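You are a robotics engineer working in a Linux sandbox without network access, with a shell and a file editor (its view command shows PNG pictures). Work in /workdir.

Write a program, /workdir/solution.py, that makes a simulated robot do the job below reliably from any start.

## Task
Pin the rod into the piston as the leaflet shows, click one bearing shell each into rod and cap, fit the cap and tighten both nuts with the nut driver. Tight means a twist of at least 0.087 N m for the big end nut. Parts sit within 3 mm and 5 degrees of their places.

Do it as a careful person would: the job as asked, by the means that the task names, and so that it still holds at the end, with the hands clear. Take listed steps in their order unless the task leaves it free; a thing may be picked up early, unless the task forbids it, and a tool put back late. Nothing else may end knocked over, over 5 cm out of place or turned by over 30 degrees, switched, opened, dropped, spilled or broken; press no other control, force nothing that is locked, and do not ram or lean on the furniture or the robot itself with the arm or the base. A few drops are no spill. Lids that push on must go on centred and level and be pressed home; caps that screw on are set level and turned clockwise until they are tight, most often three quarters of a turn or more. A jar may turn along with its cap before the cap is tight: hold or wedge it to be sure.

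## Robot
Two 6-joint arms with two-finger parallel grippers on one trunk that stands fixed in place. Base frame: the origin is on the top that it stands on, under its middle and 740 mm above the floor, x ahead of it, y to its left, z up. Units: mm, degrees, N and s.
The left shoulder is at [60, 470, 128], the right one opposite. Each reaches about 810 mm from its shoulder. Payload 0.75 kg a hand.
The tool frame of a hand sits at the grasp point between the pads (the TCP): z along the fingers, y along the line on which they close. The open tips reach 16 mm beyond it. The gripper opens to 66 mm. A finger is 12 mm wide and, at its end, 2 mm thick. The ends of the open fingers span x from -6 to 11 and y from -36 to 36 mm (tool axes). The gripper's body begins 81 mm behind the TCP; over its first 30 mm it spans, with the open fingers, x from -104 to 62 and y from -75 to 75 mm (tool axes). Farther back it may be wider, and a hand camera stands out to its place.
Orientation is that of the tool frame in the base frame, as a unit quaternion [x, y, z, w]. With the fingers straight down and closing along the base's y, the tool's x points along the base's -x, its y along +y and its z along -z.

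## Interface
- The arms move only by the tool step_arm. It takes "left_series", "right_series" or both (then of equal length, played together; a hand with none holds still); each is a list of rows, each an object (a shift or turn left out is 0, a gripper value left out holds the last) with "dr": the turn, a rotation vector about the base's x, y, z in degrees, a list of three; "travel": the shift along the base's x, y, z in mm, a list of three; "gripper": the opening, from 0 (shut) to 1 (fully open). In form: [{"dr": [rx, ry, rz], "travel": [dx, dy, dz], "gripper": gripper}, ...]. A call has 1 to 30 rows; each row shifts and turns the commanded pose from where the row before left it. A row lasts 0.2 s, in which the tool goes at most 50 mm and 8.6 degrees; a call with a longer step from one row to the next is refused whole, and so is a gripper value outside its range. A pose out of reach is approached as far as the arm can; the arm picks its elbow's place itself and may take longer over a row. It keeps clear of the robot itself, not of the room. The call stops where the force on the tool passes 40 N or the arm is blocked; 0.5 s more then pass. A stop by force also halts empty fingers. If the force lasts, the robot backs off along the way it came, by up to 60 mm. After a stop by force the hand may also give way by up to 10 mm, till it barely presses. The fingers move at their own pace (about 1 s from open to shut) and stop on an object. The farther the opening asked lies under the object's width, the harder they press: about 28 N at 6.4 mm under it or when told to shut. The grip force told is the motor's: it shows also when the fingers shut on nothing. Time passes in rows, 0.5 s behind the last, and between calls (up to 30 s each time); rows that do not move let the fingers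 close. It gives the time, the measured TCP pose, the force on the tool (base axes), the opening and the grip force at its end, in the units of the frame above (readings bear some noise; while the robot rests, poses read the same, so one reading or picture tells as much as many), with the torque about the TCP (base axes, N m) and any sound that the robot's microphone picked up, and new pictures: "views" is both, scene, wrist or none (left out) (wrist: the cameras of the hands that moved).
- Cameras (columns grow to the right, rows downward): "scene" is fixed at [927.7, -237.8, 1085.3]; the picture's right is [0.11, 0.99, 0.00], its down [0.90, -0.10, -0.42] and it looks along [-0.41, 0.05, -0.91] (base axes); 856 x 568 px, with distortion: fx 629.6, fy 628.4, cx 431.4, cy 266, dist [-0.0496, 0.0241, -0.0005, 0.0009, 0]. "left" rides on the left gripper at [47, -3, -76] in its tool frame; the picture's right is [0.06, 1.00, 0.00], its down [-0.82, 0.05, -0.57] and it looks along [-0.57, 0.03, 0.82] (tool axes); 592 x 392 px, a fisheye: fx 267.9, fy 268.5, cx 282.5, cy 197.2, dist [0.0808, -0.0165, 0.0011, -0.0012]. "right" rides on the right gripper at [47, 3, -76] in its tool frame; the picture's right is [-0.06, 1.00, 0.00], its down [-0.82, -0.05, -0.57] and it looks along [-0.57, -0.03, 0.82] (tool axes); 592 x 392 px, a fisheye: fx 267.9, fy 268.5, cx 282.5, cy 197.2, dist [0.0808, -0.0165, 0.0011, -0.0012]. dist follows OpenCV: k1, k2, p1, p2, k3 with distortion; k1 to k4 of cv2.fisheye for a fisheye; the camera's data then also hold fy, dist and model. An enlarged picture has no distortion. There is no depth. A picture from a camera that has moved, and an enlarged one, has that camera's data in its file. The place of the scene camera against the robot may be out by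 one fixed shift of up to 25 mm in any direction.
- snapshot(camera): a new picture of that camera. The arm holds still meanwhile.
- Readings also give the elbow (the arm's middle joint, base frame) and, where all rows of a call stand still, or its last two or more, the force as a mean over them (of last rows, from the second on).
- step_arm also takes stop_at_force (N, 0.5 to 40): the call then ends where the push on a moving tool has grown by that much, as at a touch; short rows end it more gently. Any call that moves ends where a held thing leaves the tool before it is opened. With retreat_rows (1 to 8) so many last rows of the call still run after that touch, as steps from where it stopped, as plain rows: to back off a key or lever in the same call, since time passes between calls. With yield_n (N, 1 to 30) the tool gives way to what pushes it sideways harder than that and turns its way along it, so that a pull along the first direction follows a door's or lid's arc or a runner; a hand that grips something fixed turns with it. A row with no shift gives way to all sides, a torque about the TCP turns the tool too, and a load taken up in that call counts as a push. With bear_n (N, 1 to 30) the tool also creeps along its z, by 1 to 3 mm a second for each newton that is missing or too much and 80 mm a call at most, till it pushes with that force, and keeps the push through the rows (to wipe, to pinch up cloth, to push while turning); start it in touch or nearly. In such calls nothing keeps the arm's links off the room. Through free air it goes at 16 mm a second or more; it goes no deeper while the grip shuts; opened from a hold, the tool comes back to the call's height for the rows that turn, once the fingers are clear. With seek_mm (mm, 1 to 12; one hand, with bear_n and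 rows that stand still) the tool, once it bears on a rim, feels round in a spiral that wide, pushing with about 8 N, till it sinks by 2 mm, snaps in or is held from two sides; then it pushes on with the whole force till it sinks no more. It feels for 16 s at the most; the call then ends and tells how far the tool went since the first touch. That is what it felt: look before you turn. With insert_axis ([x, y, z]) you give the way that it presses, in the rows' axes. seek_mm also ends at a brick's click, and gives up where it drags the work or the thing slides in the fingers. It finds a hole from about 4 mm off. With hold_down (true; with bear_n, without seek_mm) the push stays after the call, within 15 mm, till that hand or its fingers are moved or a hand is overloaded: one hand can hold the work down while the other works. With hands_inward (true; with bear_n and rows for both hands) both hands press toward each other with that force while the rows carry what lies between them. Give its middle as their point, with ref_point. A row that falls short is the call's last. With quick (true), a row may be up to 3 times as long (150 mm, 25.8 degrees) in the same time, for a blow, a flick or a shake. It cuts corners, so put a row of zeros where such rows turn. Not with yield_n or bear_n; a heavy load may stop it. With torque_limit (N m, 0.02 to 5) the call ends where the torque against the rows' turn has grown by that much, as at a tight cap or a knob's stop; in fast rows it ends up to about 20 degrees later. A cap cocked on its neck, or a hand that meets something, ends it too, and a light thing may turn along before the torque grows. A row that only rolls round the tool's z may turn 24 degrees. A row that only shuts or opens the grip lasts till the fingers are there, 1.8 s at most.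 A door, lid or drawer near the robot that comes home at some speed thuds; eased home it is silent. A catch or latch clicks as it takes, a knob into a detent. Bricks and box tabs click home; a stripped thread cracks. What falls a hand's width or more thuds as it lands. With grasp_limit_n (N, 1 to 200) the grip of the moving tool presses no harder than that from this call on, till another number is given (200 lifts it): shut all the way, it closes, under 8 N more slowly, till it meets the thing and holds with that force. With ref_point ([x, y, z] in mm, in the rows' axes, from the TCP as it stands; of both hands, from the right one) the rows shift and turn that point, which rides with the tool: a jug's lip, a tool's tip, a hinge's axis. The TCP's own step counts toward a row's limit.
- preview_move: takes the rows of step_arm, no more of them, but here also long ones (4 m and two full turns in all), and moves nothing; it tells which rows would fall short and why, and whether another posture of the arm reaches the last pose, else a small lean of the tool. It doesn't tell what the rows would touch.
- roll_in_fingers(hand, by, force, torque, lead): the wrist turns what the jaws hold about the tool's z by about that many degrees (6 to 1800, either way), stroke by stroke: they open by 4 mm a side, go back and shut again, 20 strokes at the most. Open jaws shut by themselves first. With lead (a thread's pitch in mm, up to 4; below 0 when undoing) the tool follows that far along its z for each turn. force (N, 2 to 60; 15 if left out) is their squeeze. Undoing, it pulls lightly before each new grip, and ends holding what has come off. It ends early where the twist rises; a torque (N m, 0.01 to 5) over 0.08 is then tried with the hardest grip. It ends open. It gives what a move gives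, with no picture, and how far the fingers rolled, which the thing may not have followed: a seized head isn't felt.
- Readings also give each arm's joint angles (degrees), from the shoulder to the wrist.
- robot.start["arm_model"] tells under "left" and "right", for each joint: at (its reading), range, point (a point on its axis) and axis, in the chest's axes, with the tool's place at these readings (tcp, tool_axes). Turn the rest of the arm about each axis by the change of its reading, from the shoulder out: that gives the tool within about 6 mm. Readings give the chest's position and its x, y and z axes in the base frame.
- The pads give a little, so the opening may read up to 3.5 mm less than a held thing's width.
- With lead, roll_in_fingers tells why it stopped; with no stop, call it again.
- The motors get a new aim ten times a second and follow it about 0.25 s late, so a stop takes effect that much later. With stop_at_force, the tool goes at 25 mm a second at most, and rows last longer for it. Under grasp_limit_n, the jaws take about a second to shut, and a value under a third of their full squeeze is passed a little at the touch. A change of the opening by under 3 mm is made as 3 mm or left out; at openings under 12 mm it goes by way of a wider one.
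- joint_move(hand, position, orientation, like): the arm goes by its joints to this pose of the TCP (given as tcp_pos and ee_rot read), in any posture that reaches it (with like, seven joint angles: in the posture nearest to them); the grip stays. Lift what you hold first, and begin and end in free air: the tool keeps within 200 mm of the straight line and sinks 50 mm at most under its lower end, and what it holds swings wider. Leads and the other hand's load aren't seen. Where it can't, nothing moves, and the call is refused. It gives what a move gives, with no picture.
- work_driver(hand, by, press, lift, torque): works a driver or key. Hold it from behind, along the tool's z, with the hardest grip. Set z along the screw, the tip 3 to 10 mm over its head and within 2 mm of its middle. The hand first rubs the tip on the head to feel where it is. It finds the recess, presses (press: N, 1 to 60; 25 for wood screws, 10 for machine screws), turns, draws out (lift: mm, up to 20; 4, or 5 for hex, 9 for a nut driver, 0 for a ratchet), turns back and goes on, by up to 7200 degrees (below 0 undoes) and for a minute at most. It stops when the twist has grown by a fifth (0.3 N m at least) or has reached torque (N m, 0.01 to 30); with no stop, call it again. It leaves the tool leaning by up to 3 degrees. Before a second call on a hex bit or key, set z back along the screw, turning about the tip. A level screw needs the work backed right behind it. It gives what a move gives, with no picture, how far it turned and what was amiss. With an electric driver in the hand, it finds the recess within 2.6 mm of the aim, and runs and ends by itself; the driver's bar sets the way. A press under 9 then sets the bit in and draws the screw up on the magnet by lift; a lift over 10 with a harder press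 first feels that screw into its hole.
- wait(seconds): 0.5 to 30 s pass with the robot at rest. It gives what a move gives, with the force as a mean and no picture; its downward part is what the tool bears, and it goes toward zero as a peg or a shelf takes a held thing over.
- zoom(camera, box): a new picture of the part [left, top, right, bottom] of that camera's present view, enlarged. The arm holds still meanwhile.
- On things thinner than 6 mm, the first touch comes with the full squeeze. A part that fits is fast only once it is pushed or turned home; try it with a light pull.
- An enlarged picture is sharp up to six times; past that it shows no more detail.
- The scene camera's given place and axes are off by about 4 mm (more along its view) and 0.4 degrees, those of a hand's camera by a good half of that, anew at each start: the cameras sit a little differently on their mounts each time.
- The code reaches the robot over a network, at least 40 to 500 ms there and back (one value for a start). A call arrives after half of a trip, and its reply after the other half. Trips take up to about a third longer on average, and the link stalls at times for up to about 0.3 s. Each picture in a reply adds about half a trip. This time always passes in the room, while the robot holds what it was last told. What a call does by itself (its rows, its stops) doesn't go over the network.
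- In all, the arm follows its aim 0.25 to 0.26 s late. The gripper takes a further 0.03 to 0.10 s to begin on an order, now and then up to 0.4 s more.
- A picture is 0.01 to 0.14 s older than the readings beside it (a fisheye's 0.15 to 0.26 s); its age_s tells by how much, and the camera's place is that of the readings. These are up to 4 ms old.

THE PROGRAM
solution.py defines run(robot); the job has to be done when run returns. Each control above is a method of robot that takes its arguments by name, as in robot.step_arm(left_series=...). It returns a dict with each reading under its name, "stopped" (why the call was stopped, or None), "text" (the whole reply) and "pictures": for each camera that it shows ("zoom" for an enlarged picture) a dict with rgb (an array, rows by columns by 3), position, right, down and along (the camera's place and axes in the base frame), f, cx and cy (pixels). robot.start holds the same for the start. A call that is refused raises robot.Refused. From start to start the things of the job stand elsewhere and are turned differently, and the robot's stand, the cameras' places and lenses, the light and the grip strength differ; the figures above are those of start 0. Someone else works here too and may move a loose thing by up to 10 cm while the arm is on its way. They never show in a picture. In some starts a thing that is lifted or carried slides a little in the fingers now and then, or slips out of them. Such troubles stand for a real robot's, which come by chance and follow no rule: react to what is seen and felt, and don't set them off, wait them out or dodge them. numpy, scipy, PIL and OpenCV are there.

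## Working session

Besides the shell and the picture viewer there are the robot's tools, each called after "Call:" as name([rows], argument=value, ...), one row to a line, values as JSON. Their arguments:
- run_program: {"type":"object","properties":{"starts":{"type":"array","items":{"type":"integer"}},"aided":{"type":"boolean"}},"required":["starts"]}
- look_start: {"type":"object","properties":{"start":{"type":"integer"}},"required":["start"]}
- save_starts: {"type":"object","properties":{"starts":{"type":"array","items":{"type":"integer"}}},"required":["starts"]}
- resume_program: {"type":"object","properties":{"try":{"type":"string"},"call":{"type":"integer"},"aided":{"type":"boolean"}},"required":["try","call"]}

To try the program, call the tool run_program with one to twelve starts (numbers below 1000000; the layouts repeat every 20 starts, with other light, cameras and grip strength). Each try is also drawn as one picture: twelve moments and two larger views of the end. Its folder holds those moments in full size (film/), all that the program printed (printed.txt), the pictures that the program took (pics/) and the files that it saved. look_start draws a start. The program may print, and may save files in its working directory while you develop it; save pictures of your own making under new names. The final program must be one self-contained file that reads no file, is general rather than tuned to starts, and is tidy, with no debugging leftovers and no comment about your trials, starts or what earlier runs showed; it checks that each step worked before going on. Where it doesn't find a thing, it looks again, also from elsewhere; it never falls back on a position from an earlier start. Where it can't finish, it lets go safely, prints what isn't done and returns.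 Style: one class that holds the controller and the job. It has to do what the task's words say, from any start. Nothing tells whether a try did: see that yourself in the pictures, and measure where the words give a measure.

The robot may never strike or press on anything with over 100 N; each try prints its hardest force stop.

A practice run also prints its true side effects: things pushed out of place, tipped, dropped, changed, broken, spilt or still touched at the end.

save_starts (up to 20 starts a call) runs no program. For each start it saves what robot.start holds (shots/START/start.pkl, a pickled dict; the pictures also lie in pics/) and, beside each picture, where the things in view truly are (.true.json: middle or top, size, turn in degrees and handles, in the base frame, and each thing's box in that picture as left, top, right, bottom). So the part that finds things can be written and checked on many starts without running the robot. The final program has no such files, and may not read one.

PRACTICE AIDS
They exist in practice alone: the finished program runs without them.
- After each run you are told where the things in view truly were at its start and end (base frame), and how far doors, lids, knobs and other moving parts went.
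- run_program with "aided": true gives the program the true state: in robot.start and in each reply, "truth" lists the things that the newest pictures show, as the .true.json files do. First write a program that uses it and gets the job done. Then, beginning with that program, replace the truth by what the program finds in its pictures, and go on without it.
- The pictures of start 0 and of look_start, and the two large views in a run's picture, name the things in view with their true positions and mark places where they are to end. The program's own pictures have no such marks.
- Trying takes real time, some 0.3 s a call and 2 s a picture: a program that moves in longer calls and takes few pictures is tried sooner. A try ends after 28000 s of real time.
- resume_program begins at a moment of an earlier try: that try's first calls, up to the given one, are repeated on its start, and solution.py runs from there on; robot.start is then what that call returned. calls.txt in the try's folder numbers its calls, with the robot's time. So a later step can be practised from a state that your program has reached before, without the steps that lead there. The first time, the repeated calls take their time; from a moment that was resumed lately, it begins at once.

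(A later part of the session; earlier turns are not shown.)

```bash
cd /workdir; sed -n 1,260p src/e_job.py
```

```text
# ---------------------------------------------------------------- the job

NUTS = ("nut 1", "nut 2")
PARTS = ("piston", "rod", "pin", "cap", "shell 1", "shell 2", "driver", *NUTS)
HOME_DOUBTS = {"piston": spread((0.3, 0.3, 0.1), (0.1, 0.1, 1)), "rod": spread((0.7, 0.7, 0.2), (0.4, 0.4, 1.5)),
               "pin": spread((1.5, 0.2, 0.2), (0.01, 0.2, 0.2)), "cap": spread((0.8, 0.8, 0.2), (1, 0.3, 1.5)),
               "shell 1": spread((0.8, 0.2, 0.2), (2, 1, 1)), "shell 2": spread((0.8, 0.2, 0.2), (2, 1, 1)),
               "driver": spread((0.5, 0.5, 0.1), (0.7, 0.7, 5))}
ARM_DOUBTS = {"base": spread((15, 15, 3), (0.4, 0.4, 1)), "joints": spread((1, 0.6, 0.6), (3.5, 2.2, 3.5)),
              "rest": spread(0.4, (0.17, 0.17, 0.3)), "camera": spread(2.2, 0.2)}
PARKING = {"left": np.array([-25.0, -20, 90, 0, 100, 0]), "right": np.array([25.0, -20, 90, 0, 100, 0])}
LEAST_MOVES = np.array([0.12, 0.15, 0.25, 0.45, 0.3, 0.45])
MOVE_NOISE = spread(0.45, 0.13)
FRICTION_DOUBT = np.diag([0.01, 0.04, 0.04, 0.04, 0.04, 0.04, 0.03, 0.05, 0.06, 0.04, 0.04, 0.04]) ** 2
FINGERTIPS = np.array([PAD + [0, 8, 0], PAD - [0, 8, 0], PAD - 15 * Z])


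class Unfinished(Exception):
    """A step could not be done."""


def hand_poses(point, tilt, heading, roll=0, depth=5):
    """Poses of the tool whose pads have the point so deep between them, for each tilt from straight down."""
    out = spin(2, heading) @ spin(1, 180 - np.asarray(tilt, float)) @ spin(2, roll) @ pose(depth * Z - PAD)
    out[..., :3, 3] += point
    return out


def grips(width, gap, points, tilts, headings, depth=3, turns=(np.eye(4),), mirror=False, avoid=None):
    """Ways to hold a thing, in its own frame: how wide it is there, how far to open and the poses of the tool.

    Those that come near the boxes to avoid cost more.
    """
    poses = np.array([hand_poses(*choice, depth) for choice in itertools.product(points, tilts, headings, (0, 180))])
    if mirror:
        poses = np.r_[poses, np.diag([1, -1, 1, 1]) @ poses @ np.diag([1, -1, 1, 1])]
    poses = (np.array(turns)[:, None] @ poses).reshape(-1, 4, 4)
    room = np.full(len(poses), 2) if avoid is None else clearance(poses, hand_body(gap), obstacles([(np.eye(4), avoid)]), 2)
    return Record(width=width, gap=gap, depth=depth, poses=poses, costs=short_of(room, 2, 0.6))


def clash(first, first_poses, second, second_poses):
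    """How much each pair of grips on one thing gets in each other's way."""
    boxes = obstacles([(np.eye(4), hand_boxes(first.gap))])
    relative = np.linalg.inv(first_poses)[:, None] @ second_poses
    return short_of(clearance(relative, hand_body(second.gap), boxes, 6), 6, 1.5).reshape(len(first_poses), -1)


def between_pads(held, scale=1.0):
    """The doubt about a thing that the fingers hold at this pose."""
    C = carried(inv(pose(PAD - 4 * Z)) @ held)
    return C @ spread((0.7, 0.2, 0.7), (1.2, 2.5, 0.8)) @ C.T * scale ** 2


def backed(T, distance):
    """The pose of a tool that has backed away along its fingers."""
    return T @ pose(-distance * Z)


def short_of(have, want, scale):
    return (np.maximum(want - have, 0) / scale) ** 2


class PistonJob:
    """Drives the two arms and builds the piston and rod."""

    def __init__(self, robot):
        self.robot = robot
        self.lenses = robot.start["pictures"]
        self.models = {"board": board_model(), "leaflet": leaflet_model(), "piston": piston_model(), "rod": rod_model(),
                       "pin": pin_model(), "cap": cap_model(), "shell 1": shell_model(), "shell 2": shell_model(),
                       "driver": driver_model(), "nut 1": nut_model(), "nut 2": nut_model()}
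        self.things = {name: Record(pose=pose(place), parent=None, shape=self.models[name].shape)
                       for name, place in {"board": (0, 0, 0), **HOMES}.items()}
        doubts = {**dict.fromkeys((*PARTS, "scene camera"), spread(1, 1)), **HOME_DOUBTS,
                  **{f"{side} {key}": doubt for side in SIDES for key, doubt in ARM_DOUBTS.items()}}
        self.slots = {name: slice(6 * k, 6 * k + 6) for k, name in enumerate(doubts)}
        self.doubt = block_diag(*doubts.values())
        self.arms = {}
        for side in SIDES:
            posture = read_posture(robot.start, side)
            self.arms[side] = Record(posture=posture, command=tool_pose(side, posture - sag(posture)), base=np.eye(4),
                                     offsets=np.zeros(6), rest=np.zeros(6), bias=np.zeros(6), play=np.zeros(6),
                                     friction_doubt=FRICTION_DOUBT)
            self.things[side] = Record(pose=np.eye(4), parent=None, shape=None)
            self.things[side + " camera"] = Record(pose=CAMERA_MOUNTS[side], parent=side, shape=None)
        self.take_in(robot.start)

    # ------------------------------------------------------------ what is known, and how well

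    def take_in(self, reply):
        for side, arm in self.arms.items():
            self.note_posture(side, read_posture(reply, side))
            arm.gap, arm.force = reply[side + "_finger_gap"], np.array(reply[side + "_ft_force"])
            self.things[side].shape = hand_shape(round(arm.gap))
        self.looked = False
        return reply

    def note_posture(self, side, posture):
        """What the arm's model leaves unexplained is forgotten as the arm moves on."""
        arm, slot = self.arms[side], self.slots[side + " rest"]
        kept = np.exp(-norm((posture - arm.posture) * LEVERS) / 200)
        self.doubt[slot] *= kept
        self.doubt[:, slot] *= kept
        self.doubt[slot, slot] += (1 - kept ** 2) * ARM_DOUBTS["rest"]
        arm.posture, arm.rest = posture, arm.rest * kept
        kept = kept ** 0.25
        arm.bias, arm.play = arm.bias * kept, arm.play * kept
        arm.friction_doubt = kept ** 2 * arm.friction_doubt + (1 - kept ** 2) * FRICTION_DOUBT
        self.things[side].pose = self.true_pose(side, posture)

    def true_pose(self, side, posture):
        arm = self.arms[side]
        return arm.base @ tool_pose(side, posture + arm.offsets) @ pose(*arm.rest.reshape(2, 3))

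    def posture(self, side, T):
        """The readings at which the tool truly has this pose."""
        arm = self.arms[side]
        return posture_for(side, inv(arm.base) @ T @ inv(pose(*arm.rest.reshape(2, 3)))) - arm.offsets

    def where(self, name):
        return world_pose(self.things, name)

    def holder(self, name):
        """The hand that carries a thing, or None."""
        return next((side for side in SIDES if side in lineage(self.things, name)), None)

    def twist_rows(self, name):
        """How the twist of a thing or a tool depends on all that is in doubt."""
        rows = np.zeros((6, len(self.doubt)))
        if name in SIDES:
            posture = self.arms[name].posture + self.arms[name].offsets
            rows[:, self.slots[name + " base"]] = carried(tool_pose(name, posture))
            rows[:, self.slots[name + " joints"]] = jacobian(name, posture)
            name += " rest"
        rows[:, self.slots[name]] = np.eye(6)
        return rows

    def learn(self, result):
        """Takes in what a fit found out about its free things."""
        rows = np.concatenate([self.twist_rows(name) for name in result.poses])
        prior = rows @ self.doubt @ rows.T
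        gain = np.linalg.solve(prior, rows @ self.doubt).T
        self.doubt = self.doubt - gain @ (prior - result.covariance) @ gain.T
        self.doubt = (self.doubt + self.doubt.T) / 2
        step = {name: (gain @ result.twists)[slot] for name, slot in self.slots.items()}
        for name in set(step) & set(self.things):
            self.things[name].pose = self.things[name].pose @ pose(*step[name].reshape(2, 3))
        for side, arm in self.arms.items():
            arm.base = arm.base @ pose(*step[side + " base"].reshape(2, 3))
            arm.offsets, arm.rest = arm.offsets + step[side + " joints"], arm.rest + step[side + " rest"]
            self.things[side].pose = self.true_pose(side, arm.posture)

    def put(self, name, T, doubt, parent=None):
        """Notes that a thing has this pose on its parent, or in the world."""
        self.things[name] = Record(pose=T, parent=parent, shape=self.models[name].shape if name in self.models else None)
        slot = self.slots[name]
        self.doubt[slot], self.doubt[:, slot] = 0, 0
        self.doubt[slot, slot] = doubt

    def unsettle(self, name, doubt):
        """Notes that a thing may have shifted."""
        self.doubt[self.slots[name], self.slots[name]] += doubt

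    # ------------------------------------------------------------ looking

    def survey(self):
        """Finds the board and the leaflet with the scene camera."""
        picture = straightened(self.robot.snapshot(camera="scene")["pictures"]["scene"])
        camera, views = camera_pose(picture), [Record(picture=picture, carrier="scene camera", mount=np.eye(4))]
        things = {name: thing for name, thing in self.things.items() if name in self.models}
        found = []
        for board, _ in search_plane(picture, camera, things["board"].shape, np.eye(4), np.arange(280, 700, 10),
                                     np.arange(-240, 241, 10), np.arange(-75, 76, 3), 3, 4):
            things["scene camera"] = Record(pose=inv(board) @ camera, parent=None, shape=None)
            C = carried(things["scene camera"].pose)
            found.append(fit(views, things, ["scene camera"], C @ spread(12, (0.4, 0.4, 2)) @ C.T + spread(1, 0.3), set(things)))
        best = max(found, key=lambda result: result.score)
        self.put("scene camera", best.poses["scene camera"], 4 * best.covariance)
        things["scene camera"] = self.things["scene camera"]
        board = camera @ inv(things["scene camera"].pose)
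        for side, arm in self.arms.items():
            arm.base = inv(pose(board[:3, 3] * [1, 1, 0], turn_of(board) * Z))
            self.things[side].pose = self.true_pose(side, arm.posture)
        found, C, shape = [], carried(LEAFLET_LEAN), self.models["leaflet"].shape
        for T, _ in search_plane(picture, things["scene camera"].pose, shape, LEAFLET_LEAN, np.arange(-460, -200, 8),
                                 np.arange(-260, 261, 8), np.arange(-30, 31, 2), 2, 6):
            things["leaflet"] = Record(pose=T, parent=None, shape=shape)
            found.append(fit(views, things, ["leaflet"], C @ spread((6, 6, 0.5), (0.1, 0.1, 1.5)) @ C.T, {"leaflet"}))
        self.things["leaflet"] = Record(pose=max(found, key=lambda result: result.score).poses["leaflet"],
                                        parent=None, shape=shape)
        self.spot_nuts(views[0])

    def spot_nuts(self, view):
        """Notes roughly where the nuts lie that are not known yet."""
        spots = [(score, place - [0, 0, 5]) for ground in (BOARD_TOP, 0)
                 for score, place in brass_spots(view.picture, self.where(view.carrier), ground + 5)
                 if score > 0.3 and (box_distance(place[:2] @ np.eye(2, 3) + 20 * X, np.array([150, 340, 1])) < 1) == (ground > 0)]
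        for _, place in sorted(spots, key=lambda spot: -spot[0]):
            missing = [name for name in NUTS if name not in self.things]
            if missing and all(norm((self.where(name)[:3, 3] - place)[:2]) > 30 for name in NUTS if name not in missing):
                self.put(missing[0], pose(place), spread((3, 3, 0.1), (0.1, 0.1, 15)))

    def find_mount(self, side, picture):
        """Learns from the hand's own fingers where its camera sits."""
        camera = side + " camera"
        things = {side: Record(pose=np.eye(4), parent=None, shape=finger_lines(self.arms[side].gap)),
                  camera: self.things[camera]}
        slot = self.slots[camera]
        result = fit([Record(picture=picture, carrier=camera, mount=np.eye(4))], things, [camera],
                     self.doubt[slot, slot], {side}, tries=100)
        if result.match[side][0] > 0.7:
            self.learn(result)
            self.unsettle(camera, spread(0.12, 0.02))

    def view(self, camera, points=None):
        """A new picture of a camera, enlarged on these points of the world."""
        lens = self.lenses[camera]
        if points is None:
            picture = self.robot.snapshot(camera=camera)["pictures"][camera]
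        else:
            size = np.array(lens["rgb"].shape[1::-1])
            pixels = project(lens, apply(inv(self.where(camera + " camera")), points)).clip(0, size)
            half = np.maximum(np.ptp(pixels, axis=0).max() / 2 + 6, size / 12 if camera == "scene" else 55)
            half = np.minimum(half, size / 2 if camera == "scene" else 170)
            middle = ((pixels.min(0) + pixels.max(0)) / 2).clip(half, size - half)
            box = np.r_[middle - half, middle + half].round().astype(int).tolist()
            picture = self.robot.zoom(camera=camera, box=box)["pictures"]["zoom"]
        return Record(picture=picture, carrier=camera + " camera", mount=np.eye(4))

    def corners(self, name):
        return apply(self.where(name), box_points(self.models[name].boxes, 999))

    def match(self, views, names, marks, seeds):
        """Fits the named things, and the cameras to the marks; the share tells how well the worst of them shows."""
        seen = [*names, *(view.carrier for view in views)]
        free = list(dict.fromkeys(link for name in seen for link in lineage(self.things, name)))
        rows = np.concatenate([self.twist_rows(name) for name in free])
        prior, best = rows @ self.doubt @ rows.T, None
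        for seed in range(seeds):
            result = fit(views, self.things, free, prior, {*names, *marks}, seed)
            best = result if best is None or result.score > best.score else best
            met = np.array([best.match.get(name, (0, 0)) for name in names or marks])
            best.share = met[:, 0].min() if names else met[:, 1].sum() / max(sum(met[:, 1] / met[:, 0].clip(0.01)), 1)
            if best.share > 0.75:
                break
        return best

    def recognise(self, views, names, marks=("board",), least=0.6):
        """Learns from the views if the named things all show as they should; returns those that do not."""
        for name in names:
            self.unsettle(name, spread(0.06, 0.06))
        result = self.match(views, names, marks, 6)
        if result.share > least:
            self.learn(result)
        return [name for name in names if result.match.get(name, (0, 0))[0] <= least]

    def rediscover(self, views, name, poses, doubt, parent=None, least=0.66):
```

```bash
cd /workdir; sed -n 260,500p src/e_job.py
```

```text
    def rediscover(self, views, name, poses, doubt, parent=None, least=0.66):
        """Tries these poses for a thing, and takes the best if it shows as it should."""
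        before, known, found = self.things.get(name), self.doubt.copy(), []
        for T in poses:
            self.put(name, T, doubt(T), parent)
            found.append((self.match(views, [name], ("board",), 1), T))
        found = [(result, T) for result, T in found if result.share > least]
        if found:
            result, T = max(found, key=lambda pair: pair[0].share * np.sqrt(pair[0].match[name][1]))
            self.put(name, T, doubt(T), parent)
            self.learn(result)
            self.unsettle(name, doubt(T) / 4)
        else:
            self.things[name], self.doubt = before, known
        return bool(found)

    def find_in_hand(self, name):
        """Looks for a thing that has slid or turned between the pads."""
        side, held = self.things[name].parent, self.things[name].pose
        view = self.view(side, apply(self.things[side].pose, box_points(np.array([(-45, 45, -35, 35, -15, 45)]), 99)))
        plane, slides = pose(PAD - 4 * Z, (90, 0, 0)), np.arange(-20, 21, 1.0)
        found = search_plane(view.picture, inv(plane) @ self.things[side + " camera"].pose, self.models[name].shape,
                             inv(plane) @ held, slides, slides, np.arange(-60, 61, 3), 2, 12,
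                             [(self.things[side].shape, inv(plane))])
        return self.rediscover([view], name, [held] + [plane @ T for T, _ in found], lambda T: between_pads(T, 2), side)

    def look(self, cameras, names, points=None, **options):
        """Takes enlarged pictures of the named things and learns where they are; tells whether they were there."""
        if self.looked:
            self.take_in(self.robot.wait(seconds=0.5))
        self.looked = True
        points = np.concatenate([self.corners(name) for name in names]) if points is None else points
        views = [self.view(camera, points) for camera in cameras]
        astray = self.recognise(views, names, **options)
        for name in astray:
            if self.things[name].parent in SIDES:
                self.find_in_hand(name)
            else:
                self.unsettle(name, spread(1.2, 1.5))
        return not (astray and self.recognise(views, names, **options))

    # ------------------------------------------------------------ moving

    def play(self, side, commands, gap=None, **options):
        """Sends commanded postures as rows; returns the last reply, early if a call was stopped."""
        arm, rows = self.arms[side], []
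        for T in tool_pose(side, np.array(commands)):
            travel, turn = T[:3, 3] - arm.command[:3, 3], turn_of(T @ inv(arm.command))
            count = int(max(norm(travel) / 48, norm(turn) / 8.3)) + 1
            travel, turn = np.round(travel / count, 1), np.round(turn / count, 2)
            still = norm(travel) < 0.15 and norm(turn) < 0.025
            rows += [{} if still else {"travel": travel.tolist(), "dr": turn.tolist()} for _ in range(count)]
            if not still:
                arm.command = pose(arm.command[:3, 3] + count * travel, turn_of(pose(turn=count * turn) @ arm.command))
        if gap is not None:
            rows[0]["gripper"] = float(np.clip(gap / 66, 0, 1))
        for part in np.array_split(rows, -(-len(rows) // 30)):
            reply = self.take_in(self.robot.step_arm(**{side + "_series": list(part)}, **options))
            if reply["stopped"]:
                arm.command = tool_pose(side, arm.posture)
                break
        return reply

    def holding(self, side, posture):
        """The command that just holds the arm and its load in a posture."""
        command = posture - sag(posture) + self.arms[side].bias
        for name, (weight, height) in LOADS.items():
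            if self.holder(name) == side:
                middle = apply(inv(self.things[side].pose) @ self.where(name), height * Z)
                command += give(side, posture, weight * tool_pose(side, posture)[2, :3], middle)
        return command

    def commands(self, side, way):
        """The commands that bring the joints to these postures in turn, in spite of their sag and friction."""
        arm = self.arms[side]
        moves = np.diff(np.r_[[arm.posture], way], axis=0)
        rest = np.array([self.holding(side, posture) for posture in way])
        return rest + np.sign(moves) * (slack(way, moves) + arm.play)

    def adapt(self, side, aim, moves):
        """Learns about sag and friction from how near a move through free air came to its aim."""
        arm, back = self.arms[side], np.linalg.inv(jacobian(side, aim))
        noise = back @ MOVE_NOISE @ back.T + np.diag(np.where(np.abs(moves) > 0.5 * LEAST_MOVES, 0.02, 0.15) ** 2)
        rows = np.c_[np.eye(6), np.diag(np.sign(moves))]
        gain = np.linalg.solve(rows @ arm.friction_doubt @ rows.T + noise, rows @ arm.friction_doubt).T
        step = gain @ (aim - arm.posture).clip(-1, 1)
        arm.bias, arm.play = arm.bias + step[:6], arm.play + step[6:]
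        arm.friction_doubt = arm.friction_doubt - gain @ rows @ arm.friction_doubt + 0.03 * FRICTION_DOUBT

    def follow(self, side, corners, step, **options):
        """Goes through these postures at about step mm a row, easing in and out."""
        corners = np.array([self.arms[side].posture, *corners])
        lengths = np.r_[0, np.cumsum(np.linalg.norm(np.diff(corners, axis=0) * LEVERS, axis=1))]
        share = np.linspace(0, 1, int(lengths[-1] / step * 1.3) + 2)[1:]
        share = share - 0.12 * np.sin(2 * np.pi * share)
        way = np.array([np.interp(share * lengths[-1], lengths, joint) for joint in corners.T]).T
        return self.play(side, self.commands(side, way), **options)

    def command(self, side, posture):
        """Gives the joints a new command close to the last; this is more exact than rows are."""
        arm, T = self.arms[side], tool_pose(side, posture)
        if joint_room(posture) > 0:
            try:
                like = np.insert(posture * JOINT_SIGNS[side], 2, 0).tolist()
                reply = self.take_in(self.robot.joint_move(hand=side, position=T[:3, 3].tolist(), like=like,
                                                           orientation=Rotation.from_matrix(T[:3, :3]).as_quat().tolist()))
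                arm.command = tool_pose(side, arm.posture) if reply["stopped"] else T
                return reply
            except self.robot.Refused:
                pass
        return self.play(side, np.linspace(posture_for(side, arm.command), posture, 3)[1:], yield_n=30)

    def move(self, side, goal, push=None):
        """A short, straight move of the tool to a pose, through free air or with a push (N) on what it meets."""
        aim = self.posture(side, goal)
        moves = aim - self.arms[side].posture
        lead = 0 if push is None else give(side, aim, push @ goal[:3, :3])
        reply = self.command(side, self.commands(side, aim[None])[0] + lead)
        if push is None and not reply["stopped"]:
            self.adapt(side, aim, moves)
        return reply

    def glide(self, side, goal, step=12, push=None):
        """Goes straight to a pose in short moves, which keep closer to the line than a long one does."""
        start = self.things[side].pose
        twist = twist_of(inv(start) @ goal).reshape(2, 3)
        count = int(norm(twist[0]) / step) + 1
        for k in range(count):
            self.move(side, start @ pose(*twist * (k + 1) / count), push)

    def bear(self, side, push=0 * Z, point=PAD):
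        """Lets the arm rest where it is, or push from there with a point of the tool."""
        arm = self.arms[side]
        lead = give(side, arm.posture, push @ self.things[side].pose[:3, :3], point)
        return self.command(side, self.holding(side, arm.posture) + lead)

    def miss(self, side, goal, points):
        """How far these points of the tool are, in the world, from where they are at the goal."""
        return apply(self.things[side].pose, points) - apply(goal, points)

    def settle(self, side, goal, way, tolerance=0.5, points=FINGERTIPS, tries=5):
        """Comes to a pose along a way, again and again till the points lie close to their places across that way."""
        arm, way = self.arms[side], unit(way)
        for attempt in range(tries):
            aim = self.posture(side, goal)
            moves = aim - self.posture(side, pose(-3 * way) @ goal)
            moves = np.where(moves < 0, -1, 1) * np.maximum(np.abs(moves), LEAST_MOVES)
            if attempt or (goal - self.things[side].pose)[:3, 3] @ way < 5:
                self.move(side, self.true_pose(side, aim - moves))
            self.move(side, goal)
            miss = self.miss(side, goal, points)
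            miss = np.linalg.norm(miss - 0.6 * np.outer(miss @ way, way), axis=1).max()
            if miss < tolerance * (1 + 0.12 * attempt):
                break
        return miss

    def fingers(self, side, gap, force=200):
        """Opens or shuts the fingers; returns their gap."""
        self.take_in(self.robot.step_arm(**{side + "_series": [{"gripper": float(np.clip(gap / 66, 0, 1))}]},
                                         grasp_limit_n=force))
        return self.arms[side].gap

    # ------------------------------------------------------------ keeping clear

    def surroundings(self, side, without=()):
        """The boxes that this arm has to keep out of."""
        other, base = OTHER[side], self.arms[side].base
        placed = [(self.where(name), self.models[name].boxes) for name in self.things if name in self.models
                  and self.holder(name) != side and not set(without) & set(lineage(self.things, name))]
        placed += [(base, ROOM_BOXES), (base @ pose(SHOULDERS[other]), FOOT_BOXES)]
        if "ground" not in without:
            placed.append((np.eye(4), GROUND_BOXES))
        if other not in without:
            arm = self.arms[other]
            placed += [(arm.base @ T, boxes) for T, boxes in zip(links(other, arm.posture + arm.offsets), ARM_BOXES)]
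            placed.append((self.things[other].pose, hand_boxes(arm.gap)))
        return obstacles(placed)

    def travel(self, side, goal, gap=None, margin=20, **options):
        """Goes to a pose or a posture through free air."""
        arm, boxes = self.arms[side], self.surroundings(side)
        bodies = [(np.eye(4), hand_body(round(width))) for width in {arm.gap, arm.gap if gap is None else gap}]
        bodies += [(inv(self.things[side].pose) @ self.where(name), bundled(box_points(self.models[name].boxes, 9), 0.0))
                   for name in PARTS if name in self.things and self.holder(name) == side]

        def room(postures):
            tools = self.true_pose(side, postures)
            return np.min([arm_clearance(side, postures + arm.offsets, arm.base, boxes, margin + 1)]
                          + [clearance(tools @ T, body, boxes, margin + 1) for T, body in bodies], 0)

        goal = goal if goal.ndim == 1 else self.posture(side, goal)
        path = room(goal[None])[0] > 0.5 and joint_room(goal) > 0 and (
            plan_path(arm.posture, goal, room, margin) or plan_path(arm.posture, goal, room, margin / 3))
        if not path:
            raise Unfinished(f"there is no free way for the {side} arm")
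        if self.follow(side, path[1:], 45, gap=gap, **options)["stopped"]:
            raise Unfinished(f"the {side} arm met something on its way")

    def park(self, side):
        if norm(self.arms[side].posture - PARKING[side]) > 5:
            self.travel(side, PARKING[side], margin=30)

    def strain(self, side, poses, gap, without=(), want=3, limit=60):
        """How awkward each pose of the tool is: near the end of a joint's range, or near something."""
        arm, boxes = self.arms[side], self.surroundings(side, (OTHER[side], *without))
        postures = self.posture(side, poses)
        room = joint_room(postures)
        cost = short_of(room, 30, 30) + short_of(room, 9, 5) + short_of(room, 1, 0.15) + short_of(poses[:, 2, 0], 0, 1)
        near = cost < limit
        if near.any():
            cost[near] += short_of(clearance(poses[near], hand_body(gap), boxes, want), want, want / 3.75)
            near = cost < limit
        if near.any():
            cost[near] += short_of(arm_clearance(side, postures[near] + arm.offsets, arm.base, boxes, 18), 18, 6)
        return cost

    def calibrate(self, side):
        """Learns how the arm's readings are off, from a few views of the board."""
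        arm, dice = self.arms[side], np.random.default_rng(1)
        for distance, swing, roll in ((230, 0, 0), (200, 35, 30), (170, -35, -30), (150, 0, 0)):
            spot = np.array([-20, 60 if side == "left" else -60, 70])
            out = spot - apply(arm.base, SHOULDERS[side])
            heading = np.degrees(np.arctan2(out[1], out[0])) + swing + dice.normal(0, 12, 200)
            poses = hand_poses(spot, dice.uniform(15, 60, 200), heading, roll) @ pose((distance / 3, 0, -distance))
            cost = self.strain(side, poses, 66) + short_of(clearance(poses, hand_body(66), self.surroundings(side), 45), 45, 8)
            self.travel(side, poses[cost.argmin()], margin=35)
            view = self.view(side)
            self.recognise([view], (), ("board", *HOMES))
            self.spot_nuts(view)
```

```bash
cd /workdir; cat src/f_steps.py src/g_leaflet.py; cat dev/dv.py dev/off.py dev/x3.py build.py dev/ed.py
```

```text
    # ------------------------------------------------------------ taking and handing on

    def grip_costs(self, side, name, grip, places, way):
        """How awkward each grip is with the thing at each of the places, and shifted along its way from there."""
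        poses = (np.array(places)[:, None] @ grip.poses).reshape(-1, 4, 4)
        cost = np.tile(grip.costs, len(places))
        for T, gap, want, weight in ((poses, grip.gap, 3, 1), (backed(poses, 40), grip.gap, 7, 0.6),
                                     *((pose(shift) @ poses, grip.width, 5, 0.6) for shift in way)):
            near = cost < 60
            cost[near] += weight * self.strain(side, T[near], round(gap), [name], want)
            cost[~near] += 20
        return cost.reshape(len(places), -1)

    def grasp(self, side, name, grip, T, force=200):
        """Comes up to a thing, looks at it and shuts the fingers on it; T is the tool's pose in the thing's frame."""
        self.travel(side, backed(self.where(name) @ T, 40), gap=grip.gap)
        if not self.look([side], [name]):
            raise Unfinished(f"the {name} is not where it was")
        self.move(side, backed(self.where(name) @ T, 16))
        self.look([side], [name])
        goal = self.where(name) @ T
        if grip.gap - grip.width < 10:
            self.settle(side, backed(goal, 11), goal[:3, 2], 0.8)
            self.move(side, backed(goal, 6))
        self.settle(side, goal, goal[:3, 2], 0.8)
        if abs(self.fingers(side, 0, force) - grip.width + 1.5) > 2.8:
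            raise Unfinished(f"the fingers missed the {name}")
        pads = pose(PAD - grip.depth * Z)
        slip = twist_of(inv(goal @ pads) @ self.things[side].pose @ pads) * [1, 0, 1, 0.5, 1, 0]
        held = inv(T @ pads @ pose(*slip.reshape(2, 3)) @ inv(pads))
        self.put(name, held, between_pads(held), side)
        self.reweigh(side, name)

    def reweigh(self, side, name):
        """Notes that the arm will sag differently now that it has taken or left a thing."""
        arm = self.arms[side]
        arm.friction_doubt = arm.friction_doubt + FRICTION_DOUBT

    def loosened(self, name):
        """Notes that a held thing may have shifted between the pads."""
        self.unsettle(name, between_pads(self.things[name].pose))

    def let_go(self, side, name, gap, doubt=None, place=None):
        """Opens the fingers and backs away from a thing, which stays where it is or settles at a place."""
        if self.holder(name) == side:
            self.put(name, self.where(name) if place is None else place, doubt)
        self.bear(side)
        self.fingers(side, gap)
        self.reweigh(side, name)
        self.move(side, backed(self.things[side].pose, 35))

    def tool_for(self, name, T):
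        """The pose of the tool that brings a held thing to this pose."""
        return T @ inv(self.where(name)) @ self.things[self.holder(name)].pose

    def hand_over(self, name, first, grip, costs, lean):
        """Passes a thing to the other hand, in the air; the thing leans by no more than about so many degrees."""
        giver, dice = self.holder(name), np.random.default_rng(0)
        taker, held = OTHER[giver], inv(self.things[name].pose)
        costs = costs + clash(first, held[None], grip, grip.poses)[0]
        best = None
        for k in np.argsort(costs)[:4]:
            places = (spin(2, dice.uniform(0, 360, 1500)) @ spin(1, dice.uniform(0, lean, 1500))
                      @ spin(2, dice.uniform(0, 360, 1500)))
            places[:, :3, 3] = dice.uniform((330, -120, 260), (520, 120, 430), (1500, 3))
            places = self.arms[giver].base @ places
            ends = [(giver, places @ held), (taker, places @ grip.poses[k]), (taker, backed(places @ grip.poses[k], 40))]
            cost = sum(short_of(joint_room(self.posture(side, T)), 25, 10) for side, T in ends)
            cost += np.linalg.norm((self.posture(giver, ends[0][1]) - self.arms[giver].posture) * LEVERS, axis=1) / 700
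            good = np.argsort(cost)[:40]
            cost = costs[k] + cost[good] + sum(self.strain(side, T[good], 66, [name]) for side, T in ends)
            if best is None or cost.min() < best[0]:
                best = cost.min(), k, places[good[cost.argmin()]]
        _, k, place = best
        self.travel(giver, place @ held, margin=25)
        self.bear(giver)
        self.grasp(taker, name, grip, grip.poses[k])
        self.let_go(giver, name, first.gap)
        self.park(giver)
        return k

    def stand_and_retake(self, name, first, grip, costs, upright):
        """Stands a held thing on the board and takes it again, by a grip that costs little."""
        side, dice, held = self.holder(name), np.random.default_rng(0), inv(self.things[name].pose)
        spots = spin(2, dice.uniform(0, 360, 3000)) @ upright
        spots[:, :3, 3] += dice.uniform((-128, -298, BOARD_TOP), (88, 298, BOARD_TOP), (3000, 3))
        body = bundled(box_points(self.models[name].boxes, 9), 0.0)
        cost = short_of(clearance(spots, body, self.surroundings(side, (OTHER[side], "ground")), 25), 25, 3)
        spots, cost = spots[cost < 12], cost[cost < 12]
        cost += self.grip_costs(side, name, Record(**dict(vars(first), poses=held[None], costs=[0.0])), spots, [25 * Z])[:, 0]
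        good, few = np.argsort(cost)[:200], np.argsort(costs)[:6]
        some = Record(**dict(vars(grip), poses=grip.poses[few], costs=costs[few]))
        cost = cost[good, None] + self.grip_costs(side, name, some, spots[good], [25 * Z])
        if cost.min() > 60:
            raise Unfinished(f"there is no place to stand the {name}")
        i, k = np.unravel_index(cost.argmin(), cost.shape)
        spot = spots[good[i]]
        self.travel(side, self.tool_for(name, pose(25 * Z) @ spot))
        self.look([side], [name])
        for height in (7, -1):
            self.advance(name, pose(height * Z) @ spot, -Z)
        self.let_go(side, name, first.gap + 4, spread((1, 1, 0.3), (0.3, 0.3, 2)), self.standing(name, upright))
        self.grasp(side, name, grip, grip.poses[few[k]])
        self.lift(name, [25 * Z])
        return few[k]

    def standing(self, name, upright):
        """The pose of a thing that has come to stand on the board about where it is."""
        T = self.where(name) @ inv(upright)
        return pose((*T[:2, 3], BOARD_TOP), np.degrees(np.arctan2(T[1, 0], T[0, 0])) * Z) @ upright

    def lift(self, name, way):
        """Lifts a thing that the fingers have just taken by these shifts, and sees how they hold it."""
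        side = self.holder(name)
        start = self.things[side].pose
        self.move(side, pose(5 * unit(way[0])) @ start, 0 * Z)
        for shift in way:
            self.glide(side, pose(shift) @ start, 14)
        self.loosened(name)
        self.look([side], [name])

    def choose(self, name, grip, lift, places, before, relay, upright):
        """The easiest way to get a thing to one of the places: the hand and grip that take it, and what placing costs.

        The shifts of lift lead it off its place, those of before off the new one. With a relay grip it can be passed
        to the other hand; if it can stand upright, the same hand can take it anew.
        """
        here, choices = [self.where(name)], []
        placing = {side: self.grip_costs(side, name, grip, places, before) for side in SIDES}
        for side in SIDES:
            taking = self.grip_costs(side, name, grip, here, lift)[0]
            cost = taking + placing[side].min(0)
            choices.append(Record(cost=cost.min(), way="direct", side=side, grip=grip, number=cost.argmin()))
            if upright is not None:
                choices.append(Record(cost=taking.min() + placing[side].min() + 8, way="stand", side=side, grip=grip,
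                                      number=taking.argmin()))
            if relay is not None:
                taking, giving = self.grip_costs(side, name, relay, here, lift)[0], placing[OTHER[side]].min(0)
                i, j = np.argsort(taking)[:24], np.argsort(giving)[:24]
                cost = (taking[i, None] + giving[j] + clash(relay, relay.poses[i], grip, grip.poses[j])).min(1)
                choices.append(Record(cost=cost.min() + 5, way="pass", side=side, grip=relay, number=i[cost.argmin()]))
        self.choices = choices
        return min(choices, key=lambda choice: choice.cost), placing

    def fetch(self, name, grip, lift, places, before, relay=None, lean=10, upright=None):
        """Gets a thing into a hand that can bring it to one of the places; returns the hand and the place's number."""
        choice, placing = self.choose(name, grip, lift, places, before, relay, upright)
        if choice.cost > 60:
            raise Unfinished(f"no hand can bring the {name} to its place")
        side, k = choice.side, choice.number
        self.park(OTHER[side])
        self.grasp(side, name, choice.grip, choice.grip.poses[k])
        self.lift(name, lift)
        if choice.way == "stand":
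            k = self.stand_and_retake(name, grip, grip, placing[side].min(0), upright)
        elif choice.way == "pass":
            side = OTHER[side]
            k = self.hand_over(name, relay, grip, placing[side].min(0), lean)
            self.look([side], [name])
        return side, placing[side][:, k].argmin()

    def bring(self, name, T, way, points, tolerance=0.5):
        """Settles a held thing at a pose, so that these points of it lie true across the way."""
        return self.settle(self.holder(name), self.tool_for(name, T), way, tolerance, apply(self.things[name].pose, points))

    def advance(self, name, T, way, force=0):
        """Moves a held thing straight on to a pose; returns how far it stayed behind along the way."""
        self.move(self.holder(name), self.tool_for(name, T), force * way)
        return (T - self.where(name))[:3, 3] @ way


    # ------------------------------------------------------------ the steps of the leaflet

    def turn_piston(self):
        """Turns the piston round in its fixture, so that the open end of its bore faces the robot."""
        wall = grips(4.2, 13, [(-16.8, -28.3, 63.6)], (40, 43, 46, 48), [-35], turns=spin(2, [0, 180]), mirror=True)
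        seat, way = spin(2, 180), [20 * Z, 26 * Z - 58 * X]
        side, _ = self.fetch("piston", wall, way, [seat], way, upright=pose(-BOARD_TOP * Z))
        self.travel(side, self.tool_for("piston", pose(way[1]) @ seat))
        self.look([side], ["piston"])
        self.glide(side, self.tool_for("piston", pose(24 * Z) @ seat))
        for _ in range(4):
            self.look([side, "scene"], ["piston"])
            self.bring("piston", pose(16.5 * Z) @ seat, -Z, [(0, 20, 15), (0, -20, 15)], 0.5)
            if all(self.advance("piston", pose(height * Z) @ seat, -Z) < 2.5 for height in (11, 5, -1)):
                break
            self.advance("piston", pose(22 * Z) @ seat, Z)
            self.loosened("piston")
        self.let_go(side, "piston", wall.gap, spread((0.6, 0.6, 0.2), (0.2, 0.2, 2)), seat)
        self.look([side, "scene"], ["piston"])

    def set_rod(self):
        """Stands the rod in the piston, its small end between the bosses."""
        boxes = self.models["rod"].boxes
        shank = grips(21.5, 30, [(0, 0, z) for z in (-56, -63, -70)], range(45, 86, 5), (0, 180), avoid=boxes)
        ring = grips(20, 32, [(0, 0, -33)], range(0, 61, 5), (90, -90), depth=4, avoid=boxes)
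        seats = pose((PIN_HEIGHT + ROD_LENGTH) * Z) @ spin(2, [0, 180])
        side, k = self.fetch("rod", shank, [42 * Z], self.where("piston") @ seats, [42 * Z], ring)
        self.travel(side, self.tool_for("rod", pose(44 * Z) @ self.where("piston") @ seats[k]))
        return side, k
"""dev wrapper: logging, checkpoints, overlays"""
import pickle, time, os, glob
from tools import *
from rec import Rec
import core
np.set_printoptions(precision=2,suppress=True,linewidth=200)
def describe(T):
    z=T[:3,2]; return 'tilt %.0f head %.0f'%(np.degrees(np.arccos(-z[2])),np.degrees(np.arctan2(z[1],z[0])))+' x '+str(T[:3,0])+' at '+str(T[:3,3].round(0))
class Dev(PistonJob):
    overlays=True
    def log(s,*a):
        with open('log.txt','a') as f: print(f'[{s.robot.n-1} t{getattr(s,"t",0):.0f}]',*a,file=f)
    def take_in(s,r):
        s.t=r['t']; s.reply=r
        if r.get('stopped'): s.log('STOP',r['stopped'])
        return super().take_in(r)
    def match(s,*a,**o):
        s.last_fit=super().match(*a,**o); return s.last_fit
    def draw(s,views,names,marks,f=None,tag=''):
        th={n:Record(**vars(t)) for n,t in s.things.items()}
        if f:
            for n in f.poses: th[n].pose=f.poses[n]
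        for v in views:
            order=[*names,*marks]; order+=[n for n in th if th[n].shape is not None and n not in order]
            B=[(th[n].shape if n in (*names,*marks) else blind(th[n].shape),world_pose(th,n)) for n in order]
            im=np.concatenate([v.picture['rgb'],overlay(v.picture,world_pose(th,v.carrier),B,1,6)],1)
            Image.fromarray(im).save(f'look_{s.robot.n-1:04d}_{v.carrier.split()[0]}{tag}.jpg',quality=88)
    def recognise(s,views,names,marks=('board',),**o):
        t=time.process_time(); ok=super().recognise(views,names,marks,**o); f=s.last_fit
        s.log('look',' '.join(v.carrier.split()[0] for v in views),'ok' if not ok and f.share>0.6 else 'FAIL',' '.join(f'{n}:{a:.2f}/{b}' for n,(a,b) in f.match.items()),f'{time.process_time()-t:.1f}s')
        for k,n in enumerate(f.poses):
            if n!='scene camera' and np.abs(f.twists[6*k:6*k+6]).max()>0.6: s.log('     ',n,f.twists[6*k:6*k+6])
        if s.overlays: s.draw(views,names,marks,f)
        return ok
    def rediscover(s,views,name,*a,**o):
        t=time.process_time(); b=s.things.get(name); ok=super().rediscover(views,name,*a,**o)
        s.log('rediscover',name,ok,twist_of(inv(b.pose)@s.things[name].pose) if ok and b else '',f'{time.process_time()-t:.1f}s')
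        if s.overlays and s.things.get(name): s.draw(views,[name],('board',),None,'_re')
        return ok
    def settle(s,side,goal,*a,**o):
        n=s.robot.n; m=super().settle(side,goal,*a,**o); s.log('settle',side,f'{m:.2f} in {s.robot.n-n}'); return m
    def fingers(s,side,gap,*a,**o):
        g=super().fingers(side,gap,*a,**o); s.log('fingers',side,gap,'->',g,'force',s.reply[side+'_gripper_force']); return g
    def move(s,side,goal,push=None):
        a=s.arms[side]; aim=s.posture(side,goal); moves=aim-a.posture
        r=super().move(side,goal,push)
        with open('moves.pkl','ab') as f: pickle.dump(dict(n=s.robot.n-1,side=side,aim=aim,moves=moves,push=push,cmd=posture_for(side,a.command),q=a.posture,bias=a.bias,play=a.play,held=[n for n in PARTS if n in s.things and s.holder(n)==side]),f)
        return r
    def choose(s,name,*a,**o):
        t=time.process_time(); c,pl=super().choose(name,*a,**o)
        s.log('choose',name,[(x.side[0]+x.way[0],round(float(x.cost),1)) for x in s.choices],describe(s.where(name)@c.grip.poses[c.number]),f'{time.process_time()-t:.1f}s'); return c,pl
    def advance(s,name,T,way,*a,**o):
        r=super().advance(name,T,way,*a,**o); s.log('advance',name,'to',T[:3,3],'short %.1f'%r,'off',twist_of(inv(T)@s.where(name))); return r
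    def travel(s,side,goal,*a,**o):
        t=time.process_time(); n=s.robot.n; super().travel(side,goal,*a,**o); s.log('travel',side,describe(s.things[side].pose),f'{time.process_time()-t:.1f}s')
    def save(s,tag):
        d={k:v for k,v in vars(s).items() if k not in('robot','reply','models','last_fit','choices')}
        pickle.dump(d,open(f'ck_{tag}.pkl','wb')); print('checkpoint',tag,'call',s.robot.n-1,f't {s.t:.0f}'); s.log('checkpoint',tag)
    def off(s,side,goal): return twist_of(inv(goal)@s.things[side].pose)
    def shot(s,camera,points=None,tag=''):
        v=s.view(camera,points); Image.fromarray(v.picture['rgb']).save(f'shot_{s.robot.n-1:04d}_{camera}{tag}.jpg',quality=90); return v
def begin(robot,ck=None):
    robot=Rec(robot); J=Dev(robot)
    if ck:
        d=pickle.load(open(ck,'rb')); vars(J).update(d)
        robot.n=int([l for l in open(os.path.dirname(ck)+'/log.txt') if 'checkpoint '+os.path.basename(ck)[3:-4] in l][0][1:].split()[0])+1
        for a in J.arms.values():
            if np.shape(getattr(a,'friction_doubt',0))!=(12,12): a.friction_doubt=FRICTION_DOUBT; a.bias=a.bias*0; a.play=a.play*0
        for n in J.things:
            if n in J.models: J.things[n].shape=J.models[n].shape
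    return J
"""offline job from a checkpoint or a saved start"""
from dv import *
class Fake:
    n=0
    class Refused(Exception): pass
    def __init__(s,start): s.start=start
    def snapshot(s,camera): return s.start
def fresh(start):
    os.chdir('/tmp'); J=Dev(Fake(pickle.load(open(f'/workdir/shots/{start}/start.pkl','rb')))); J.log=lambda *a:print(*a); return J
def offline(ck,start=0):
    J=fresh(start); vars(J).update(pickle.load(open(ck,'rb')))
    for a in J.arms.values():
        if np.shape(getattr(a,'friction_doubt',0))!=(12,12): a.friction_doubt=FRICTION_DOUBT
    for n in J.things:
        if n in J.models: J.things[n].shape=J.models[n].shape
    return J
def layout(k):
    """surveyed and parked"""
    f=f'/workdir/dev/cache/lay{k}.pkl'
    if not os.path.exists(f):
        J=fresh(k); J.survey(); os.makedirs('/workdir/dev/cache',exist_ok=True)
        pickle.dump((J.things['leaflet'].pose,J.things['scene camera'].pose,J.arms['left'].base),open(f,'wb'))
    J=fresh(k); L,C,B=pickle.load(open(f,'rb'))
    J.things['leaflet']=Record(pose=L,parent=None,shape=J.models['leaflet'].shape); J.put('scene camera',C,spread(1,0.1))
    B=inv(BOARD[k])
    for side in SIDES: J.arms[side].base=B; J.note_posture(side,PARKING[side].copy())
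    return J
def why(J,side,T,gap,name):
    a=J.arms[side]; B=J.surroundings(side,(OTHER[side],name)); q=J.posture(side,T)
    r=np.minimum(q-JOINT_RANGE[:,0],JOINT_RANGE[:,1]-q)
    return 'room %.0f(j%d) hand %.1f arm %.0f'%(r.min(),r.argmin(),clearance(T[None],hand_body(gap),B,30)[0],arm_clearance(side,q+a.offsets,a.base,B,60)[0])
from dv import *
import traceback
def run(robot):
    J=begin(robot); J.survey()
    for side in SIDES: J.find_mount(side,robot.start['pictures'][side])
    for side in SIDES: J.park(side)
    for side in SIDES: J.calibrate(side); J.park(side)
    J.log('nuts',[J.where(n)[:3,3] for n in NUTS if n in J.things]); J.save('cal')
    try: J.turn_piston(); J.log('piston',twist_of(spin(2,180)@J.where('piston'))); J.save('turned')
    except Exception: J.log(traceback.format_exc()[-700:])
"""python build.py [final | SCRIPT]: concatenates src into dev/core.py; solution.py is the final file or a dev stub"""
import sys,glob
src=''.join(open(f).read() for f in sorted(glob.glob('/workdir/src/*.py')))
open('/workdir/dev/core.py','w').write(src)
if len(sys.argv)>1:
    open('/workdir/solution.py','w').write(src if sys.argv[1]=='final' else "import sys; sys.path.insert(0,'/workdir/dev')\n"+open(f'/workdir/dev/{sys.argv[1]}.py').read())
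def sub(f,a,b,n=1):
    f='/workdir/'+({'m':'src/b_models.py','c':'src/c_fit.py','d':'src/d_arm.py','e':'src/e_job.py','f':'src/f_steps.py','g':'src/g_leaflet.py','a':'src/a_geometry.py','dv':'dev/dv.py'}.get(f,f))
    s=open(f).read(); assert s.count(a)>=1,(f,a); assert n==0 or s.count(a)==1,('many',f,a); open(f,'w').write(s.replace(a,b))
def method(f,name,text):
    """replaces a method (or appends it)"""
    import re
    f='/workdir/'+({'e':'src/e_job.py','f':'src/f_steps.py','g':'src/g_leaflet.py'}.get(f,f)); s=open(f).read()
    m=re.search(r'^    def '+name+r'\(.*?(?=^\n    def |^\n    # ----|\Z)',s,re.S|re.M)
    text=text.strip('\n')+'\n'
    open(f,'w').write(s[:m.start()]+text+s[m.end():] if m else s+'\n'+text)
```

View /workdir/start0/pics/000_scene.png

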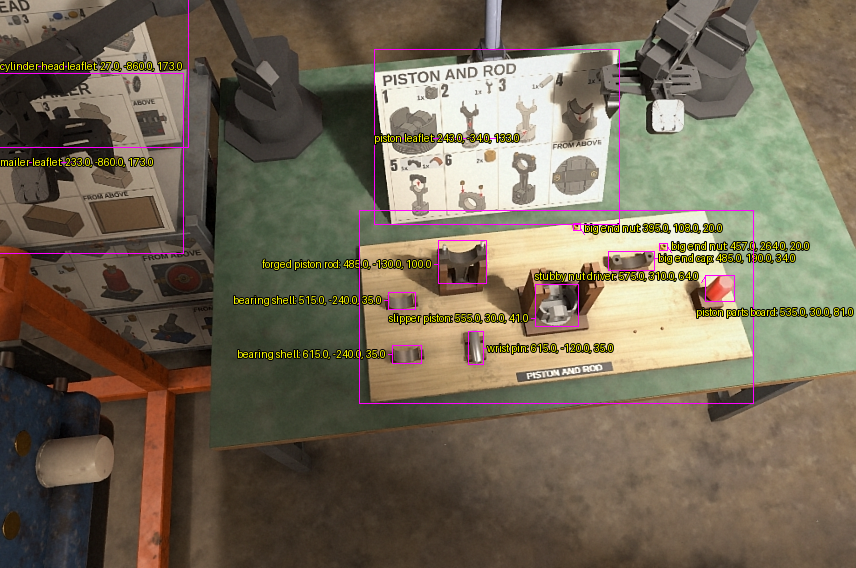

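```bash
cd /workdir; ls pics | head -100; cat runs/039_start0/log.txt | tail -12; cat runs/039_start1/log.txt | tail -8
```

```text
all0.png
all1.png
m.png
m2.png
[21 t42] choose piston [('ld', 28020.2), ('ls', 61.5), ('rd', 24075.1), ('rs', 168.4)] tilt 48 head -35 x [ 0.55 -0.38  0.74] at [-27. -21.  70.] 0.0s
[21 t42] Traceback (most recent call last):
  File "solution.py", line 10, in run
    try: J.turn_piston(); J.log('piston',twist_of(spin(2,180)@J.where('piston'))); J.save('turned')
         ~~~~~~~~~~~~~^^
  File "/workdir/dev/core.py", line 1530, in turn_piston
    side, _ = self.fetch("piston", wall, way, [seat], way, upright=pose(-BOARD_TOP * Z))
              ~~~~~~~~~~^^^^^^^^^^^^^^^^^^^^^^^^^^^^^^^^^^^^^^^^^^^^^^^^^^^^^^^^^^^^^^^^
  File "/workdir/dev/core.py", line 1501, in fetch
    raise Unfinished(f"no hand can bring the {name} to its place")
core.Unfinished: no hand can bring the piston to its place

         ~~~~~~~~~~~~~^^
  File "/workdir/dev/core.py", line 1530, in turn_piston
    side, _ = self.fetch("piston", wall, way, [seat], way, upright=pose(-BOARD_TOP * Z))
              ~~~~~~~~~~^^^^^^^^^^^^^^^^^^^^^^^^^^^^^^^^^^^^^^^^^^^^^^^^^^^^^^^^^^^^^^^^
  File "/workdir/dev/core.py", line 1501, in fetch
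    raise Unfinished(f"no hand can bring the {name} to its place")
core.Unfinished: no hand can bring the piston to its place
```

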